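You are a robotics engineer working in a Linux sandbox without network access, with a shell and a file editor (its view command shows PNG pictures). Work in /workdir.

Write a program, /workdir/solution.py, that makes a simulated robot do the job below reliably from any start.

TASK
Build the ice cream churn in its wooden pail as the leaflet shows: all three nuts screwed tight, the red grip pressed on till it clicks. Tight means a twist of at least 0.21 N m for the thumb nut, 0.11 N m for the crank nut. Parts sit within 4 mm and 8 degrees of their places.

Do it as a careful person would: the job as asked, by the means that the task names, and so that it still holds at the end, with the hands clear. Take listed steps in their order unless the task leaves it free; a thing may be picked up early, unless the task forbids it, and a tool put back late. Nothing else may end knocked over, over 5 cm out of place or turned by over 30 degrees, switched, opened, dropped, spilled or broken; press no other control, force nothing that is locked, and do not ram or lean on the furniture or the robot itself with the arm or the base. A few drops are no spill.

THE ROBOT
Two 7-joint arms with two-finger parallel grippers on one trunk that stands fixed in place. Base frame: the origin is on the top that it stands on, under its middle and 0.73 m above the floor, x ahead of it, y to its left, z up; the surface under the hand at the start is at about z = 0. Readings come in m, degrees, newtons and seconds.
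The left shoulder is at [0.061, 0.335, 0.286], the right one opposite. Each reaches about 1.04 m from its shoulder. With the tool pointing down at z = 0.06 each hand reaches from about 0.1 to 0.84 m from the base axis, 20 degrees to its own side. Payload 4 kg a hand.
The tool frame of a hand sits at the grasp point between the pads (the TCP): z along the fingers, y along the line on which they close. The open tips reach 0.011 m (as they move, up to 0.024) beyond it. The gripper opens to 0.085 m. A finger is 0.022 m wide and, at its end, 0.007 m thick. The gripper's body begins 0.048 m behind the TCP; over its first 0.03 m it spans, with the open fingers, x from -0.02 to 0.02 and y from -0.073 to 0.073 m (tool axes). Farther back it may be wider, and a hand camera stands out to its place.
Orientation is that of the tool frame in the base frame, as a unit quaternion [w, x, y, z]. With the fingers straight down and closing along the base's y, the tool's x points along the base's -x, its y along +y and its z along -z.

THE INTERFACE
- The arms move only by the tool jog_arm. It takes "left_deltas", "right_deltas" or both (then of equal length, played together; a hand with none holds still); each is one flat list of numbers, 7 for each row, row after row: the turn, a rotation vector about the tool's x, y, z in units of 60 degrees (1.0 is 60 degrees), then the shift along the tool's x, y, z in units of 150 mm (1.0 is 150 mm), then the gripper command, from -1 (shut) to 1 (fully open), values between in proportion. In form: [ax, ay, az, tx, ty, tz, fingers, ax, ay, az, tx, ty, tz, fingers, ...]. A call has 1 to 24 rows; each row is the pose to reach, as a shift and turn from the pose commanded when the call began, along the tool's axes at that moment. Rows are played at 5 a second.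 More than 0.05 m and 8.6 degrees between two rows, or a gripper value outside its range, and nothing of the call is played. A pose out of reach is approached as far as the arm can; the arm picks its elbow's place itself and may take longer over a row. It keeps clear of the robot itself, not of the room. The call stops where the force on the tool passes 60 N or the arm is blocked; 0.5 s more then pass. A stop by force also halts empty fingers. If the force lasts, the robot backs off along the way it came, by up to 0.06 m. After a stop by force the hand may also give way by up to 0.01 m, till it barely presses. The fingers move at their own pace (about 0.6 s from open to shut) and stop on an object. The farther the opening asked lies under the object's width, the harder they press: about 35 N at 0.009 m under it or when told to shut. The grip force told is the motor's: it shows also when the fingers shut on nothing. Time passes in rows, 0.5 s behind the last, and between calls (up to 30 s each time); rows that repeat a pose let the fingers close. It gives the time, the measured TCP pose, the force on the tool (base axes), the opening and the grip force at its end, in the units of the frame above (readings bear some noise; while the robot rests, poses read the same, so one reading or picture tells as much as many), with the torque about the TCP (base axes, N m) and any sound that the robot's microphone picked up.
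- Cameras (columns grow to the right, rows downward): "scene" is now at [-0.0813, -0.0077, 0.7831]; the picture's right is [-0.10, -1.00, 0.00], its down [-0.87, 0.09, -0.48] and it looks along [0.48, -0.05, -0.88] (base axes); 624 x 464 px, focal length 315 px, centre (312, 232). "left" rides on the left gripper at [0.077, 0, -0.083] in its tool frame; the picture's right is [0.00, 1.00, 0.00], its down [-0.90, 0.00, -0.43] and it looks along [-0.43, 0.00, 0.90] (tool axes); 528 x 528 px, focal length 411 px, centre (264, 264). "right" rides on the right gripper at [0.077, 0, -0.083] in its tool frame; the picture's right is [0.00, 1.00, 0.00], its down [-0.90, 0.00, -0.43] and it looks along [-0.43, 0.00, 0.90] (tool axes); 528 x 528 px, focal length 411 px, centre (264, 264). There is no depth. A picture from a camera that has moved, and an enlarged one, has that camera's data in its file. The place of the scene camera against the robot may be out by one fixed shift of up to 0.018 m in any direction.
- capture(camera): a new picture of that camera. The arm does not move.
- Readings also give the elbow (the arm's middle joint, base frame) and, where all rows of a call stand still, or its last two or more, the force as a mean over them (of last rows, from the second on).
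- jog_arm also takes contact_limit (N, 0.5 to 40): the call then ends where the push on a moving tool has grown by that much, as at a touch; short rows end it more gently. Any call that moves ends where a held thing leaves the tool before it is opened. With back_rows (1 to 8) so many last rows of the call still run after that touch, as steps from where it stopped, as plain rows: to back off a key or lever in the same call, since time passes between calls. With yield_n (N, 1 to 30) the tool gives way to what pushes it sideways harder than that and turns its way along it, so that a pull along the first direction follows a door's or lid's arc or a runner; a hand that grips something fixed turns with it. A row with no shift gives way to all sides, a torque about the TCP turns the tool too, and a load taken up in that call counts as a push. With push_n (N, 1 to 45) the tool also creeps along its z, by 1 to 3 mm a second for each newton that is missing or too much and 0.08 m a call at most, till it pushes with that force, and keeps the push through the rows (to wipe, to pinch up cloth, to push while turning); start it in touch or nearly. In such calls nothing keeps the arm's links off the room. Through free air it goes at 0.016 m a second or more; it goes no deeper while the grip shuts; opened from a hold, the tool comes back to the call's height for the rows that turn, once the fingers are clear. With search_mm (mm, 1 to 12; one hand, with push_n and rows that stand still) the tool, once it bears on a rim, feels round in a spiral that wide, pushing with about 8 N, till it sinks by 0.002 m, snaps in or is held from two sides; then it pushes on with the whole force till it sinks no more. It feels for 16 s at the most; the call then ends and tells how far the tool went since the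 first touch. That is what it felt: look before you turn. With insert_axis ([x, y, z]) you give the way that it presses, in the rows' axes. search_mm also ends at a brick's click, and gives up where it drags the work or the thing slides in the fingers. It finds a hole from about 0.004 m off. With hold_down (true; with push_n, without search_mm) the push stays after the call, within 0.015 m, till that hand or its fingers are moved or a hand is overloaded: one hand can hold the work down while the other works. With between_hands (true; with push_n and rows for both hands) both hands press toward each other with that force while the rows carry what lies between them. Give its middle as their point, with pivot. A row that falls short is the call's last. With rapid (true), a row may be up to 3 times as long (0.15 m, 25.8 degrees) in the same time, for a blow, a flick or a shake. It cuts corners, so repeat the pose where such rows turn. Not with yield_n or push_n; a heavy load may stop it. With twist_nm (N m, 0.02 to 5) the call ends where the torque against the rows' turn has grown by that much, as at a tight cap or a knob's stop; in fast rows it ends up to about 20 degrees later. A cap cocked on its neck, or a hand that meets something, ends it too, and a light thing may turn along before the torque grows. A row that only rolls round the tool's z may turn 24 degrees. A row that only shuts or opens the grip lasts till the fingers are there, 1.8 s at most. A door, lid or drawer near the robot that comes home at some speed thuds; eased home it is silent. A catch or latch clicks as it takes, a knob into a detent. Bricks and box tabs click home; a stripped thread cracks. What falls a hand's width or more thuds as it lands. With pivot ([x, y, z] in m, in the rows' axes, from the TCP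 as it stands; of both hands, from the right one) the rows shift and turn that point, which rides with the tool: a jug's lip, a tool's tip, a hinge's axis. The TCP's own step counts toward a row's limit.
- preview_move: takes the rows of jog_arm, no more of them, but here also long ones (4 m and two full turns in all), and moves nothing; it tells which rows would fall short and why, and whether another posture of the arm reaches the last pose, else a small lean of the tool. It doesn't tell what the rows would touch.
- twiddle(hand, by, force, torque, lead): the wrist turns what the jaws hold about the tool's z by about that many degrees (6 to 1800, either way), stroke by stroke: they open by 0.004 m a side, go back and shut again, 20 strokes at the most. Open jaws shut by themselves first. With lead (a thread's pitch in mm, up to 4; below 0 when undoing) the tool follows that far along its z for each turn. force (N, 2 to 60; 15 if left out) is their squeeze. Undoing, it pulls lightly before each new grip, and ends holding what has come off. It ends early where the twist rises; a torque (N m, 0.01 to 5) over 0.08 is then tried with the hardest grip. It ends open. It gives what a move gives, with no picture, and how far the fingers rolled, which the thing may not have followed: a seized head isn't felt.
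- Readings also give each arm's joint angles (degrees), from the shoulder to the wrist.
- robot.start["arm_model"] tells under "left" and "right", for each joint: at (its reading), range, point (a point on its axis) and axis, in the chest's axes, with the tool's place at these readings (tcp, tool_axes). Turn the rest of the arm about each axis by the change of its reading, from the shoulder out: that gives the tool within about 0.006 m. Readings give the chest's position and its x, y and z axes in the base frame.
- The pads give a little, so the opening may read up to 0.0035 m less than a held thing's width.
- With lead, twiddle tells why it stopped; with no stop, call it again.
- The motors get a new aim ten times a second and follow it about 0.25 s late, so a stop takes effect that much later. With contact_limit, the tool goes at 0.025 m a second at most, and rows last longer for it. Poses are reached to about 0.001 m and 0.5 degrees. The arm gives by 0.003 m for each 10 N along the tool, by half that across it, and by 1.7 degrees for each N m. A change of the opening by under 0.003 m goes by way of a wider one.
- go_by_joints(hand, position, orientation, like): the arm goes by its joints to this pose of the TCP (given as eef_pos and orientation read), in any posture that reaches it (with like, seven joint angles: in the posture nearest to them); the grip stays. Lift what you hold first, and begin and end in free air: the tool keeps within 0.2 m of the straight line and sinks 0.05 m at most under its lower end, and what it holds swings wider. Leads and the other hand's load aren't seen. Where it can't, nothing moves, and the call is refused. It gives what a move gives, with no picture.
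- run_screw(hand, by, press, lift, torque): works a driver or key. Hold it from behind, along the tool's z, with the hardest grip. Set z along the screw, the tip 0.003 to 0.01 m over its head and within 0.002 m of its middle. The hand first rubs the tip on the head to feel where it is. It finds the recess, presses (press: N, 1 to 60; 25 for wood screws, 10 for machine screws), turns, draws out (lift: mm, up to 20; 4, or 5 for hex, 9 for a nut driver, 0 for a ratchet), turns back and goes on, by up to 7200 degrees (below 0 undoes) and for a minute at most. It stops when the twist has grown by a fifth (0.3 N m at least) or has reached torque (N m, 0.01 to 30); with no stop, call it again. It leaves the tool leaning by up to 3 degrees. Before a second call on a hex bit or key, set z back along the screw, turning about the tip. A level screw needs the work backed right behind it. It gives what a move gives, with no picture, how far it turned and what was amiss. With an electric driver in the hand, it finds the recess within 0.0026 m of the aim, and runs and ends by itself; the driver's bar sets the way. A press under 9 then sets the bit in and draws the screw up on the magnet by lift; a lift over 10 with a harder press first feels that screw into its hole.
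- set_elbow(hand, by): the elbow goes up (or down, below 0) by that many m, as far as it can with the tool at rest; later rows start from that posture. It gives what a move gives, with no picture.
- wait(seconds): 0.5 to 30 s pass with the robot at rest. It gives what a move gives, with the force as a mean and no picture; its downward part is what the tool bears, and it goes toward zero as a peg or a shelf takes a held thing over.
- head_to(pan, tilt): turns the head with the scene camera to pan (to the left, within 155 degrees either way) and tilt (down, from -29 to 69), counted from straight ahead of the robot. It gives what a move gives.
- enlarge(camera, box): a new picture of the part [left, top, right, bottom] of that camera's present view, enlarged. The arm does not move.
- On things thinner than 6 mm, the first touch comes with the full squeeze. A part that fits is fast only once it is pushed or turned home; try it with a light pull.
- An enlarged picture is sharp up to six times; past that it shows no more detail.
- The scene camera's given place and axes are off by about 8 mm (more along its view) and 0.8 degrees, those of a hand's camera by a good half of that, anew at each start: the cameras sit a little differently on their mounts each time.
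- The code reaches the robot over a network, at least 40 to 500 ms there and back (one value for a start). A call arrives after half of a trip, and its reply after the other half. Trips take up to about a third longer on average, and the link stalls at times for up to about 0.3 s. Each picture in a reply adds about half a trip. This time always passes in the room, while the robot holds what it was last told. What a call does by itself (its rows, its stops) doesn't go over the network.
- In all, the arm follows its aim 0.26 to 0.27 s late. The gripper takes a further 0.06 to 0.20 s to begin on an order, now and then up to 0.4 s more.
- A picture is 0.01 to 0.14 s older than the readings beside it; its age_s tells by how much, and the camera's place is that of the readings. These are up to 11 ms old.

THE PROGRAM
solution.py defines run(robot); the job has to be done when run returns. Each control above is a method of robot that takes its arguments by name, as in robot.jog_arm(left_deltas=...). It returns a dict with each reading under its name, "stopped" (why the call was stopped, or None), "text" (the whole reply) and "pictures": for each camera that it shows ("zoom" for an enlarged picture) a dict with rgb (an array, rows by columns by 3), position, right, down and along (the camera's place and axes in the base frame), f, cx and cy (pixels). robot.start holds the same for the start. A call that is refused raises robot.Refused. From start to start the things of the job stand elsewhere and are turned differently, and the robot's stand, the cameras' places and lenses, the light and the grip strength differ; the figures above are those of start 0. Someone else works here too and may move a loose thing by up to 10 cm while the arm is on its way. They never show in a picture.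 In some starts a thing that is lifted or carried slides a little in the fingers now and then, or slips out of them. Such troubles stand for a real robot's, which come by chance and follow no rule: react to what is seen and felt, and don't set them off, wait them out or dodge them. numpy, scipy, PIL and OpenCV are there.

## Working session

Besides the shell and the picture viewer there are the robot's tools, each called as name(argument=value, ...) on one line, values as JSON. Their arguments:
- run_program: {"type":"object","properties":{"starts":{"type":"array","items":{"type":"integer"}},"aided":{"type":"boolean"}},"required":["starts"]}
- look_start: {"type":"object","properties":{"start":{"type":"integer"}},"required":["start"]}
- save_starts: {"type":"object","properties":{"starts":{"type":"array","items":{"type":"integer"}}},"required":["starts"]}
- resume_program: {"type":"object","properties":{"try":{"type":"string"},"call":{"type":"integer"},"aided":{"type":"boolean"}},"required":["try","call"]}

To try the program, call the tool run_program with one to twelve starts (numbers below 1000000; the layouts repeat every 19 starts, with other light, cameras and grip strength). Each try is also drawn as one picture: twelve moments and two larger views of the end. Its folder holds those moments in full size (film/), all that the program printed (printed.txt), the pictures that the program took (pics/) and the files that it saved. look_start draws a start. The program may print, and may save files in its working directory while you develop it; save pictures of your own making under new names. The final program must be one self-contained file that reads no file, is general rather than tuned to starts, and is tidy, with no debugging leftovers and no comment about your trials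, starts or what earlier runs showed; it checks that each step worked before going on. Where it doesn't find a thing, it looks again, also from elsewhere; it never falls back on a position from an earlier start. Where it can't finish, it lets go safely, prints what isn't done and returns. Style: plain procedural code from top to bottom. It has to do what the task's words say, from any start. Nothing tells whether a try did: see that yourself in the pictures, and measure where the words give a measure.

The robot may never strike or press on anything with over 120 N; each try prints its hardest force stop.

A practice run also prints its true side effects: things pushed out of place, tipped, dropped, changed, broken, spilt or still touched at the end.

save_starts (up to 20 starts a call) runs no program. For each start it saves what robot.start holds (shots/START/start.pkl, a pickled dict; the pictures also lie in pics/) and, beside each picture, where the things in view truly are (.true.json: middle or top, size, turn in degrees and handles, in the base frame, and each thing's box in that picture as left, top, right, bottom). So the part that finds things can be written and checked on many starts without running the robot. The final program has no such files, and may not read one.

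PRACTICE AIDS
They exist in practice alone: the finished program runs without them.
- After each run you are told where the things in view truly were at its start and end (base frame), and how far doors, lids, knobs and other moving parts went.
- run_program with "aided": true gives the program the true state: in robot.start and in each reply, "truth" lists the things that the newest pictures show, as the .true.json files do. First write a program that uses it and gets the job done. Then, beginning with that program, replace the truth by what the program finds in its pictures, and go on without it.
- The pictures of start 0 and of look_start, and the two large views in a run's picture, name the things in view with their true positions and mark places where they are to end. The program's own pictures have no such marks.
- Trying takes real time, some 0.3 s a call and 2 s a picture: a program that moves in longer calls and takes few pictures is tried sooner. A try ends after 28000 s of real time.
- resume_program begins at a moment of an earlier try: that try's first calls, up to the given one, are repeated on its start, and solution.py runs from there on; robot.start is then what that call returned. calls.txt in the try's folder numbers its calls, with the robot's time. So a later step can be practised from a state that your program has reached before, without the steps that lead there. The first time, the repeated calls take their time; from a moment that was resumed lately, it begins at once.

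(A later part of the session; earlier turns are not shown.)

```bash
cd /workdir; ls; wc -l src/*.py; ls dev
```

```text
dev
pics
runs
shots
solution.py
src
src_bak1
start0
states
view
   79 src/a_head.py
   64 src/b_parts.py
   99 src/c_geom.py
  137 src/d_fit.py
  231 src/e_robot.py
  191 src/f_move.py
  200 src/g_search.py
  245 src/h_survey.py
  179 src/i_plan.py
  369 src/j_build.py
   18 src/y_debug.py
   63 src/z_run.py
 1875 total
__pycache__
base.py
build.py
ed.py
kin.py
lay.py
lg
lib.py
meas.py
mont.py
ov.py
pk.py
resume.txt
sv.py
t1.py
t10.py
t11.py
t12.py
t13.py
t14.py
t15.py
t16.py
t17.py
t18.py
t19.py
t2.py
t20.py
t21.py
t22.py
t23.py
t3.py
t4.py
t5.py
t6.py
t7.py
t8.py
t9.py
x1.py
x2.py
x3.py
x4.py
x5.py
x6.py
xl.py
xr.py
```

```bash
cd /workdir; cat src/a_head.py src/b_parts.py src/c_geom.py src/d_fit.py src/e_robot.py
```

```text
"""Builds the ice cream churn in its pail, step by step as the leaflet shows.

Lengths are in metres and angles in degrees. A pose is a 4 x 4 matrix in the base frame.
"""
import collections
import functools
import itertools

import cv2
import numpy as np
from scipy.optimize import least_squares
from scipy.spatial.transform import Rotation

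# ---------------------------------------------------------------- poses

UP = np.array([0.0, 0.0, 1.0])


def pose(position=(0, 0, 0), yaw=0.0, pitch=0.0, roll=0.0):
    T = np.eye(4)
    T[:3, :3] = Rotation.from_euler("ZYX", [yaw, pitch, roll], degrees=True).as_matrix()
    T[:3, 3] = position
    return T


def twist(x):
    """The pose made of the shift x[:3] and the rotation vector x[3:] (radians)."""
    T = np.eye(4)
    T[:3, :3] = Rotation.from_rotvec(x[3:6]).as_matrix()
    T[:3, 3] = x[:3]
    return T


def inverse(T):
    return np.linalg.inv(T)


def apply(T, points):
    return np.asarray(points, float) @ T[:3, :3].T + T[:3, 3]


def shifted(T, by):
    out = T.copy()
    out[:3, 3] += by
    return out


def raised(T, height):
    return shifted(T, height * UP)


def norm(v):
    return np.linalg.norm(v, axis=-1)


def wrap(angle, period=360.0):
    return (angle + period / 2) % period - period / 2


def bearing(v):
    return float(np.degrees(np.arctan2(v[1], v[0])))


def yaw_of(T):
    return bearing(T[:3, 0])


def tilt_of(T):
    return float(np.degrees(np.arccos(np.clip(T[2, 2], -1, 1))))


def turn_between(A, B):
    return float(np.degrees(Rotation.from_matrix(A[:3, :3].T @ B[:3, :3]).magnitude()))


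def apart(A, B):
    return float(norm(A[:3, 3] - B[:3, 3]))


# ---------------------------------------------------------------- the parts
# Sizes are written in millimetres. A part's frame is at the middle of its foot, z up.
# show names the edges that pictures are expected to have: top, bottom, sides, hole's top, hole's low end.


def box(x, y, length, width, z0, z1, show="tbs"):
    return dict(kind="box", x=x / 1e3, y=y / 1e3, a=length / 2e3, b=width / 2e3, z0=z0 / 1e3, z1=z1 / 1e3, show=show)


def drum(x, y, across, z0, z1, show="tbs", bore=0.0, top=None):
    return dict(kind="drum", x=x / 1e3, y=y / 1e3, r=across / 2e3, top=(top or across) / 2e3, bore=bore / 2e3,
                z0=z0 / 1e3, z1=z1 / 1e3, show=show)


PAIL = [drum(0, 0, 179.5, 0, 92, "th", bore=162), drum(0, 0, 170, 0, 12, ""), drum(0, 0, 107, 12, 26, "thl", bore=100)]
for side in (-1, 1):
    PAIL += [box(101 * side, 0, 23, 37.3, 0, 149.8), drum(101 * side, 0, 7.8, 149.8, 177, "bs"),
             drum(101 * side, 0, 7.8, 177, 178.3, "t", top=5.8)]
DASHER = [drum(0, 0, 14, 8, 154, "ts"), box(0, 0, 11, 7, 154, 170.5, "sb"), drum(0, 0, 5.6, 170.5, 184.5, "s"),
          drum(0, 0, 5.6, 184.5, 186, "t", top=4), box(0, 0, 10, 90, 0, 8.3),
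          box(0, 0, 38, 10, 65, 74, "t"), box(0, 0, 38, 10, 0, 16, "")]
for side in (-1, 1):
    DASHER += [box(31.7 * side, 0, 25.8, 14, 64.5, 74.5), box(31.7 * side, 0, 25.8, 14, 0, 16.5, "ts")]
SHAPES = {
    "pail": PAIL,
    "pack": [box(0, 0, 44.6, 20.6, 0, 90), drum(0, 0, 14, 90, 95)],
    "can": [drum(0, 0, 96.6, 0, 108.3, "tbsh", bore=93), drum(0, 0, 93, 0, 4, "t")],
    "dasher": DASHER,
    "holder": [box(0, 0, 48, 80, 0, 28.3)],
    "slat": [box(0, 0, 19.7, 4.2, 0, 92)],
    "lid": [drum(0, 0, 106, 0, 11), drum(0, 0, 29.7, 11, 27, "tbsh", bore=15.5)],
    "bridge": [box(0, 0, 240, 37.7, 0, 15), drum(0, 0, 21.4, 15, 15, "t"),
               drum(101, 0, 9.4, 15, 15, "t"), drum(-101, 0, 9.4, 15, 15, "t")],
    "thumb nut": [drum(0, 0, 28.9, 5.8, 18.2, "tbsh", bore=9), drum(0, 0, 16, 0, 5.8, "", bore=9)],
    "bush": [drum(0, 0, 29.9, 12.7, 19, "tbsh", bore=15), drum(0, 0, 18, 0, 12.7, "bs", bore=15)],
    "crank": [box(0, 0, 27.8, 25.7, 0, 15.5), box(43.6, 0, 59.4, 17.5, 0, 9), box(0, 0, 12, 8, 15.5, 15.5, "t"),
              drum(62, 0, 7.9, 9, 45, "bs"), drum(62, 0, 7.9, 45, 46, "t", top=5.5)],
    "crank nut": [drum(0, 0, 27.4, 5.8, 18.8), drum(0, 0, 26, 18.8, 21.8, "t", top=22),
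                  drum(0, 0, 22, 21.8, 24, "", top=11), drum(0, 0, 16, 0, 5.8, "")],
    "grip": [drum(0, 0, 17.3, 0, 24, "bs", top=24), drum(0, 0, 24, 24, 37.3, "ts"),
             drum(0, 0, 24, 37.3, 42.7, "ts", top=20), drum(0, 0, 20, 42.7, 45.8, "", top=10)],
    "rack": [box(0, 0, 192, 48.5, 0, 33)] + [box(x, 0, 3, 10, 33, 101, "s") for x in range(-80, 81, 32)],
    "mould": [drum(0, 0, 23, 0, 50, "bs", top=36), drum(0, 0, 42, 50, 53, "t"), drum(0, 0, 38, 53, 76, "tsh", bore=32)],
}


def reach_of_tips(gap):
    """How far the fingertips lie beyond the TCP at this opening."""
    return 0.024 - 0.0572 * (0.9945 - np.sqrt(1 - (gap / 0.1144 - 0.1045) ** 2))


def hand_solids(gap):
    """The gripper and wrist in the tool frame; the pads come first."""
    g, t = gap * 500, reach_of_tips(gap) * 1000
    solids = [box(0, side * (g + 3.5), 22, 7, t - 38, t) for side in (-1, 1)]
    for side in (-1, 1):
        elbow = 48 - 0.35 * g
        solids += [box(0, side * (g + 11), 22, 8, t - 40, t - 6), box(0, side * (g + 19.5), 36, 33, t - 58, t - 39),
                   box(0, side * (g + 3 + elbow / 2), 38, elbow, -50, t - 58)]
    return solids + [box(0, 0, 40, 128 + 0.6 * g, -104, -48), drum(0, 0, 78, -260, -103),
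                     box(-45, 0, 23, 40, -121, -85), box(82, 0, 37, 27, -121, -86), box(50, 0, 30, 12, -128, -104),
                     box(55, 0, 50, 96, -173, -145)]


# ---------------------------------------------------------------- solids: edges, hiding, distance


def edges_of(solids, eye, spacing):
    """Points on the creases and outlines of the solids as seen from eye, with their directions."""
    points, tangents = [np.zeros((0, 3))], [np.zeros((0, 3))]

    def line(a, b):
        a, b = np.array(a, float), np.array(b, float)
        n = int(norm(b - a) / spacing) + 1
        points.append(a + np.outer(0.08 + 0.84 * (np.arange(n) + 0.5) / n, b - a))
        tangents.append(np.tile((b - a) / norm(b - a), (n, 1)))

    def circle(x, y, r, z):
        a = np.linspace(0, 2 * np.pi, 4 * max(4, int(1.6 * r / spacing)), endpoint=False)
        points.append(np.c_[x + r * np.cos(a), y + r * np.sin(a), z + 0 * a])
        tangents.append(np.c_[-np.sin(a), np.cos(a), 0 * a])

    for s in solids:
        x, y, z0, z1, show = s["x"], s["y"], s["z0"], s["z1"], s["show"]
        if s["kind"] == "box":
            corners = [(x + i * s["a"], y + j * s["b"]) for i, j in ((1, 1), (-1, 1), (-1, -1), (1, -1))]
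            for p, q in zip(corners, corners[1:] + corners[:1]):
                for letter, a, b in (("t", (*p, z1), (*q, z1)), ("b", (*p, z0), (*q, z0)), ("s", (*p, z0), (*p, z1))):
                    if letter in show:
                        line(a, b)
            continue
        for letter, r, z in (("t", s["top"], z1), ("b", s["r"], z0), ("h", s["bore"], z1), ("l", s["bore"], z0)):
            if letter in show:
                circle(x, y, r, z)
        away = np.hypot(eye[0] - x, eye[1] - y)
        r_eye = s["r"] + (s["top"] - s["r"]) * (eye[2] - z0) / max(z1 - z0, 1e-9)
        if "s" in show and away > abs(r_eye):
            for side in (-1, 1):
                a = np.arctan2(eye[1] - y, eye[0] - x) + side * np.arccos(r_eye / away)
                line((x + s["r"] * np.cos(a), y + s["r"] * np.sin(a), z0),
                     (x + s["top"] * np.cos(a), y + s["top"] * np.sin(a), z1))
    return np.vstack(points), np.vstack(tangents)


def corners_of(s):
    """Points whose hull is the solid."""
    if s["kind"] == "box":
        return np.array([(s["x"] + i * s["a"], s["y"] + j * s["b"], z)
                         for i in (-1, 1) for j in (-1, 1) for z in (s["z0"], s["z1"])])
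    return np.array([(s["x"] + r * np.cos(a), s["y"] + r * np.sin(a), z)
                     for a in np.arange(20) * np.pi / 10 for r, z in ((s["r"], s["z0"]), (s["top"], s["z1"]))])


def hidden_by(solids, points, eye, grow=-0.0002):
    """Which of the points have one of the solids between them and the eye."""
    ray = eye - points
    ray = np.where(np.abs(ray) < 1e-9, 1e-9, ray)
    hidden = np.zeros(len(points), bool)

    def slab(axis, low, high):
        a, b = (low - grow - points[:, axis]) / ray[:, axis], (high + grow - points[:, axis]) / ray[:, axis]
        return np.minimum(a, b), np.maximum(a, b)

    def column(x, y, r):
        px, py = points[:, 0] - x, points[:, 1] - y
        a = ray[:, 0] ** 2 + ray[:, 1] ** 2
        b = (px * ray[:, 0] + py * ray[:, 1]) / a
        root = np.sqrt(np.maximum(b * b - (px * px + py * py - r * r) / a, 0))
        return -b - root, -b + root

    for s in solids:
        if s["z1"] == s["z0"]:
            continue
        if s["kind"] == "box":
            spans = [slab(0, s["x"] - s["a"], s["x"] + s["a"]), slab(1, s["y"] - s["b"], s["y"] + s["b"])]
        else:
            spans = [column(s["x"], s["y"], min(s["r"], s["top"]) + grow)]
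        spans.append(slab(2, s["z0"], s["z1"]))
        enter = np.maximum(np.max([span[0] for span in spans], axis=0), 0)
        leave = np.minimum(np.min([span[1] for span in spans], axis=0), 1)
        through = leave > enter + 1e-7
        if s.get("bore"):
            a, b = column(s["x"], s["y"], s["bore"] - grow)
            through &= (enter < a) | (leave > b)
        hidden |= through
    return hidden


def distance_to(solids, points):
    """How far each point is from the nearest solid; below zero inside one."""
    best = np.full(len(points), np.inf)
    for s in solids:
        dx, dy = np.abs(points[:, 0] - s["x"]), np.abs(points[:, 1] - s["y"])
        dz = np.maximum(s["z0"] - points[:, 2], points[:, 2] - s["z1"])
        if s["kind"] == "box":
            d = np.array([dx - s["a"], dy - s["b"], dz])
        else:
            r = np.hypot(dx, dy)
            d = np.array([np.maximum(r - max(s["r"], s["top"]), s["bore"] - r if s["bore"] else -1.0), dz])
        best = np.minimum(best, np.sqrt((np.maximum(d, 0) ** 2).sum(0)) + np.minimum(d.max(0), 0))
    return best


# ---------------------------------------------------------------- fitting a shape to the edges in pictures

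CLEAR_EDGE = 0.02


def project(view, points):
    """Pixel places and depths of points; a pixel's middle is at a whole number."""
    p = (np.asarray(points, float) - view["pose"][:3, 3]) @ view["pose"][:3, :3]
    depth = np.maximum(p[..., 2], 1e-3)
    return p[..., :2] / depth[..., None] * view["f"] + view["centre"], p[..., 2]


def rays_of(view, pixels):
    p = (np.asarray(pixels, float) - view["centre"]) / view["f"]
    return np.concatenate([p, np.ones(p.shape[:-1] + (1,))], axis=-1) @ view["pose"][:3, :3].T


def on_level(view, pixels, height):
    """Where the rays through the pixels meet a level plane."""
    eye, ray = view["pose"][:3, 3], rays_of(view, pixels)
    return eye + ray * ((height - eye[2]) / np.minimum(ray[..., 2:], -1e-3))


def in_frame(view, pixels, border=2):
    h, w = view["rgb"].shape[:2]
    return (pixels >= border).all(-1) & (pixels[..., 0] < w - 1 - border) & (pixels[..., 1] < h - 1 - border)


def sample(image, pixels):
    flat = np.ascontiguousarray(pixels, np.float32).reshape(-1, 2)
    padded = np.pad(flat, ((0, 1024 - len(flat) % 1024), (0, 0))).reshape(-1, 1024, 2)
    out = cv2.remap(image, padded, None, cv2.INTER_LINEAR, borderMode=cv2.BORDER_REPLICATE)
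    return out.reshape((-1,) + image.shape[2:])[:len(flat)].reshape(pixels.shape[:-1] + image.shape[2:])


def smooth(view, blur):
    """The picture with its dark tones lifted, blurred by about that many pixels."""
    blur = float(min((0.7, 1.2, 2.0, 3.5, 6.0), key=lambda b: abs(np.log(b / blur))))
    if blur not in view["cache"]:
        view["cache"][blur] = cv2.GaussianBlur(np.sqrt(view["rgb"].astype(np.float32) / 255 + 0.02), (0, 0), blur)
    return view["cache"][blur], blur


def unhidden(view, points, blockers):
    """Which points are in the picture and behind neither the fingers nor one of the blockers."""
    pixels, depth = project(view, points)
    keep = in_frame(view, pixels) & (depth > 0.02)
    for solids, T in list(blockers) + view["fingers"]:
        if keep.any():
            back = inverse(T)
            keep[keep] = ~hidden_by(solids, apply(back, points[keep]), apply(back, view["pose"][:3, 3]), 0.0005)
    return keep


def visible_edges(view, solids, T, blockers, spacing):
    """Edge points in the shape's own frame that this view can see, and their directions."""
    eye = apply(inverse(T), view["pose"][:3, 3])
    points, tangents = edges_of(solids, eye, spacing)
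    keep = ~hidden_by(solids, points, eye) & unhidden(view, apply(T, points), blockers)
    return points[keep], tangents[keep]


def edge_normals(view, T, points, tangents):
    pixels, depth = project(view, apply(T, points))
    along = project(view, apply(T, points + 1e-4 * tangents))[0] - pixels
    along /= np.maximum(norm(along), 1e-9)[:, None]
    return pixels, np.c_[-along[:, 1], along[:, 0]], depth / view["f"]


def find_edges(view, pixels, normals, reach):
    """The nearest clear edge across each point, within reach pixels: its offset and its strength."""
    image, blur = smooth(view, max(reach / 6, 0.4 * view["zoom"], 0.7))
    step = max(0.5, reach / 12)
    count = int(np.ceil(reach / step)) + 1
    offsets = np.arange(-count - 1, count + 2) * step
    across = pixels[:, None] + offsets[None, :, None] * normals[:, None]
    along = np.c_[normals[:, 1], -normals[:, 0]][:, None] * 1.5 * blur
    profile = sum(sample(image, across + k * along) for k in (-1, 0, 1)) / 3
    slope = norm(profile[:, 2:] - profile[:, :-2]) / (2 * step) * (blur + 0.5)
    inner, offsets = slope[:, 1:-1], offsets[2:-2]
    peaks = np.where((inner >= slope[:, :-2]) & (inner > slope[:, 2:]), inner, 0)
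    best = np.argmax(np.sqrt(peaks) * np.exp(-(offsets / reach) ** 2), axis=1)
    rows = np.arange(len(pixels))
    a, b, c = slope[rows, best], slope[rows, best + 1], slope[rows, best + 2]
    return offsets[best] + step * np.clip(0.5 * (a - c) / np.minimum(a - 2 * b + c, -1e-9), -1, 1), peaks[rows, best]


def edge_misses(view, T, points, tangents, reach):
    """For each edge point: how far off the picture's edge is, the spread allowed, its weight, and the way across."""
    pixels, normals, size = edge_normals(view, T, points, tangents)
    span = max(reach / np.median(size), 1.5)
    offset, strength = find_edges(view, pixels, normals, span)
    across = np.c_[normals, -(normals * (pixels - view["centre"])).sum(1) / view["f"]] @ view["pose"][:3, :3].T
    return np.c_[offset * size, 0.4 * span * size, np.minimum(strength / CLEAR_EDGE, 1) ** 2], across


def slopes_in(frame, places, across):
    """How the places move across their edges for a shift along and a turn about each axis of the frame."""
    local = across @ frame[:3, :3]
    return np.c_[local, np.cross(apply(inverse(frame), places), local)]


def robust_step(slopes, misses, spread, moved):
    """The change that best removes the misses, paying no heed to stray edges; and the share that it suits."""
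    miss, scale, weight = misses.T
    change = np.zeros(len(spread))
    for k in range(8):
        w = weight / scale ** 2 / (1 + ((miss - slopes @ change) / scale / (3 if k < 2 else 1)) ** 2) ** 2 / 4
        change = np.linalg.solve(slopes.T @ (slopes * w[:, None]) + np.diag(spread ** -2.0),
                                 slopes.T @ (w * miss) - moved / spread ** 2)
    return change, float(np.mean(np.sqrt(weight) * (np.abs(miss - slopes @ change) < 2 * scale)))


def fit(views, solids, T, free, reaches, blockers=(), spacing=0.002, frame=None):
    """Moves the shape till its edges lie on those in the pictures.

    free gives the expected error of T along and about the axes of frame, or the shape's own (0 where it is known).
    Returns the pose and the share of the visible edge points that an edge in the picture bears out.
    """
    axes = np.flatnonzero(free)
    frame = T if frame is None else frame
    offset, moved, support = inverse(frame) @ T, np.zeros(6), 0.0
    for reach in reaches:
        seen = [(view, *visible_edges(view, solids, T, blockers, spacing)) for view in views]
        seen = [entry for entry in seen if len(entry[1]) >= 6]
        if not seen:
            return T, 0.0
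        for _ in range(2):
            found = [edge_misses(view, T, points, tangents, reach) for view, points, tangents in seen]
            misses, across = (np.vstack(column) for column in zip(*found))
            slopes = slopes_in(frame @ twist(moved), apply(T, np.vstack([points for _, points, _ in seen])), across)
            change, support = robust_step(slopes[:, axes], misses, np.array(free, float)[axes], moved[axes])
            moved[axes] += change
            T = frame @ twist(moved) @ offset
    return T, support


# ---------------------------------------------------------------- the robot

HANDS = ("right", "left")
FULL_GAP = 0.0854
POINTING_DOWN = pose(pitch=180)
CAMERA_MOUNT = pose((0.0771, 0, -0.0836), pitch=-25.5) @ pose(yaw=90)
TRUNK = [drum(0, 0, 104, 0, 90), box(-18, 0, 190, 54, 85, 127)]
POLE = np.array([[-0.244 * (z - 0.09), 0, z, 0.02 if z < 0.72 else 0.11] for z in np.arange(0.1, 0.85, 0.03)])

rig = {}
world = {}


class Trouble(Exception):
    """A step did not work; the caller may look again and repeat it."""


def call(name, **arguments):
    try:
        reply = getattr(rig["robot"], name)(**arguments)
    except rig["robot"].Refused as refusal:
        raise Trouble(f"{name} was refused: {refusal}")
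    if "left_eef_pos" in reply:
        rig["now"] = reply
    world["clicked"] |= "snap" in reply["text"]
    trace(name, arguments, reply)  #DBG
    return reply


def reading(hand, name):
    return np.array(rig["now"][hand + "_" + name], float)


def read_pose(hand):
    w, x, y, z = reading(hand, "orientation")
    T = pose(reading(hand, "eef_pos"))
    T[:3, :3] = Rotation.from_quat([x, y, z, w]).as_matrix()
    return T


def tool(hand):
    """The tool's pose, as the hand's camera last bore it out."""
    return read_pose(hand) @ rig["trim"][hand]


def gap_of(hand):
    return float(reading(hand, "finger_gap"))


def blend(A, B, share):
    """The pose that share of the way from A to B."""
    spin = Rotation.from_matrix(A[:3, :3].T @ B[:3, :3]).as_rotvec()
    return shifted(A @ twist(np.r_[0, 0, 0, spin * share]), (B - A)[:3, 3] * share)


def aim_of(hand):
    """The pose that the arm is told to hold. Each move ends a little off it, so one reading counts in part."""
    told, seen = rig["aim"][hand], tool(hand)
    if told is None or apart(told, seen) > 0.002 or turn_between(told, seen) > 1:
        return seen
    return blend(told, seen, 0.4)


def jog(hand, targets, gap=None, step=0.045, turn=8.0, rest=0, **options):
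    """Moves the tool in straight lines through the poses; gap is the opening asked of the fingers."""
    if gap is not None:
        rig["gap"][hand] = gap
    fingers = float(np.clip(2 * rig["gap"][hand] / FULL_GAP - 1, -1, 1))
    origin = last = aim_of(hand)
    way = []
    for target in targets:
        count = max(1, int(np.ceil(apart(last, target) / step)), int(np.ceil(turn_between(last, target) / turn)))
        way += [blend(last, target, k / count) for k in range(1, count + 1)]
        last = target
    way += [last] * rest
    while True:
        rows = [inverse(origin) @ T for T in way[:24]]
        flat = [float(v) for T in rows for v in
                (*Rotation.from_matrix(T[:3, :3]).as_rotvec(degrees=True) / 60, *T[:3, 3] / 0.15, fingers)]
        reply = call("jog_arm", **{hand + "_deltas": np.round(flat, 6).tolist()}, **options)
        if len(way) <= 24 or reply["stopped"]:
            break
        origin, way = way[23], way[24:]
    if targets:
        rig["aim"][hand] = None if reply["stopped"] or {"push_n", "yield_n"} & set(options) else last
    return reply


def set_fingers(hand, gap):
    return jog(hand, [], gap, rest=1)


def learn_arms(start):
    chest = np.array(start["chest position"])
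    rig["arm"] = {}
    for hand in HANDS:
        model = start["arm_model"][hand]
        points = np.array(model["point"]) + chest
        shoulder = np.r_[points[0, :2], points[1, 2]]
        rig["arm"][hand] = dict(shoulder=shoulder, sense=np.sign(model["axis"][0][2]), limits=np.array(model["range"]),
                                lengths=norm(np.diff([points[1], points[3], points[5], model["tcp"] + chest], axis=0)))


def about(axis, angle):
    c, s = np.cos(np.radians(angle)), np.sin(np.radians(angle))
    return np.array([[c, -s, 0], [s, c, 0], [0, 0, 1]] if axis == "z" else [[c, 0, s], [0, 1, 0], [-s, 0, c]])


def zyz_angles(R):
    """The turns about z, y and z that make up R, with the last kept within a quarter turn."""
    last = wrap(np.degrees(np.arctan2(R[2, 1], -R[2, 0])), 180) if np.hypot(R[2, 0], R[2, 1]) > 1e-6 else 0.0
    R = R @ about("z", -last)
    return np.degrees(np.arctan2(-R[0, 1], R[1, 1])), np.degrees(np.arctan2(-R[2, 0], R[2, 2])), last


def forward(hand, q):
    """The tool's pose and the places of shoulder, elbow and wrist at these joint angles."""
    arm = rig["arm"][hand]
    k = arm["sense"]
    R, joints = about("z", k * q[0]), [arm["shoulder"]]
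    for length, bend, roll in zip(arm["lengths"], q[1::2], q[2::2]):
        R = R @ about("y", bend) @ about("z", -k * roll)
        joints.append(joints[-1] + length * R[:, 2])
    T = np.eye(4)
    T[:3, :3], T[:3, 3] = R @ about("z", 180), joints[3]
    return T, np.array(joints[:3])


def joints_for(hand, T, swivel=0.0):
    """Joint angles that reach T with the elbow up, swung out by swivel; None if there are none."""
    arm = rig["arm"][hand]
    upper, fore, wrist_to_tcp = arm["lengths"]
    line = T[:3, 3] - wrist_to_tcp * T[:3, 2] - arm["shoulder"]
    span = norm(line)
    if not upper - fore < span < upper + fore:
        return None
    bend = np.degrees(np.arccos((span ** 2 - upper ** 2 - fore ** 2) / (2 * upper * fore)))
    lift = np.degrees(np.arccos((span ** 2 + upper ** 2 - fore ** 2) / (2 * upper * span)))
    R = (about("z", bearing(line)) @ about("y", np.degrees(np.arccos(line[2] / span))) @ about("z", swivel)
         @ about("y", -lift))
    a1, a2, a3 = zyz_angles(R)
    a7, a6, a5 = zyz_angles(((R @ about("y", bend)).T @ T[:3, :3] @ about("z", 180)).T)
    k = arm["sense"]
    return np.array([k * a1, a2, -k * a3, bend, k * a5, -a6, k * a7])


def joint_room(hand, q):
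    """How many degrees the tightest joint is from the end of its travel."""
    limits = rig["arm"][hand]["limits"] + np.array([[0, 0]] * 3 + [[10, 2.5]] + [[0, 0]] * 3)
    return float(min((q - limits[:, 0]).min(), (limits[:, 1] - q).min()))


def arm_balls(hand, q):
    """Balls (x, y, z, radius) that cover the upper arm, the forearm and the wrist."""
    T, (shoulder, elbow, wrist) = forward(hand, q)
    links = ((shoulder, elbow, 9, 0.06), (elbow, wrist, 8, 0.052), (wrist, T[:3, 3] - 0.24 * T[:3, 2], 2, 0.045))
    return np.vstack([np.c_[np.linspace(a, b, n), np.full(n, r)] for a, b, n, r in links])


def column_of(hand):
    x, y, z = rig["arm"][hand]["shoulder"] * 1000
    return [drum(x, y, 98, 0, z), drum(x, y, 120, z - 55, z + 50)]


def other(hand):
    return HANDS[1 - HANDS.index(hand)]


# ---------------------------------------------------------------- pictures


def camera_pose(picture):
    u, _, vt = np.linalg.svd(np.c_[picture["right"], picture["down"], picture["along"]])
    T = pose(picture["position"])
    T[:3, :3] = u @ vt
    return T


def take(camera, window=None):
    """A new picture, or an enlarged part of one, with its camera's true pose."""
    if window is None:
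        picture = call("capture", camera=camera)["pictures"][camera]
    else:
        picture = call("enlarge", camera=camera, box=[int(v) for v in window])["pictures"]["zoom"]
    given = camera_pose(picture)
    view = dict(camera=camera, rgb=np.asarray(picture["rgb"], np.uint8), given=given, pose=given @ rig["mount"][camera],
                f=picture["f"], centre=np.array([picture["cx"], picture["cy"]]) - 0.5, cache={}, fingers=[],
                zoom=picture["f"] / rig["lens"][camera]["f"])
    if camera in HANDS:
        view["tool"] = given @ inverse(CAMERA_MOUNT)
        view["fingers"] = [(hand_solids(gap_of(camera))[:9], view["tool"])]
        rig["trim"][camera] = inverse(read_pose(camera)) @ view["tool"]
        if rig["held"][camera]:
            rig["held"][camera]["T"] = view["tool"] @ rig["held"][camera]["in_hand"]
    keep_view(view)  #DBG
    return view


def eye_of(hand, T):
    """The view, without a picture, that the hand's camera has with the tool at T."""
    return dict(rig["lens"][hand], pose=T @ CAMERA_MOUNT @ rig["mount"][hand], fingers=[])


def take_close(hand, points):
    """A picture of the hand's camera, enlarged as far as it keeps these points in."""
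    eye = eye_of(hand, tool(hand))
    pixels = project(eye, points)[0]
    full = eye["rgb"].shape[0]
    low, high = np.clip(pixels.min(0) - 6, 0, full), np.clip(pixels.max(0) + 6, 0, full)
    size = int(max((high - low).max(), full / 4))
    if size > 0.85 * full:
        return take(hand)
    corner = np.clip((low + high - size) // 2, 0, full - size)
    return take(hand, [*corner, *(corner + size)])


def connect(robot):
    start = robot.start
    rig.clear()
    rig.update(robot=robot, now=start, gap={}, aim=dict.fromkeys(HANDS), trim={}, mount={}, lens={}, held={},
               grey={}, dice=np.random.default_rng(0))
    world.update(things=[], views=[], clicked=False)
    for camera, picture in start["pictures"].items():
        rig["lens"][camera] = dict(f=picture["f"], centre=np.array([picture["cx"], picture["cy"]]) - 0.5,
                                   rgb=np.asarray(picture["rgb"]))
        rig["mount"][camera] = np.eye(4)
    for hand in HANDS:
        rig["gap"][hand], rig["trim"][hand], rig["held"][hand] = FULL_GAP, np.eye(4), None
    learn_arms(start)
```

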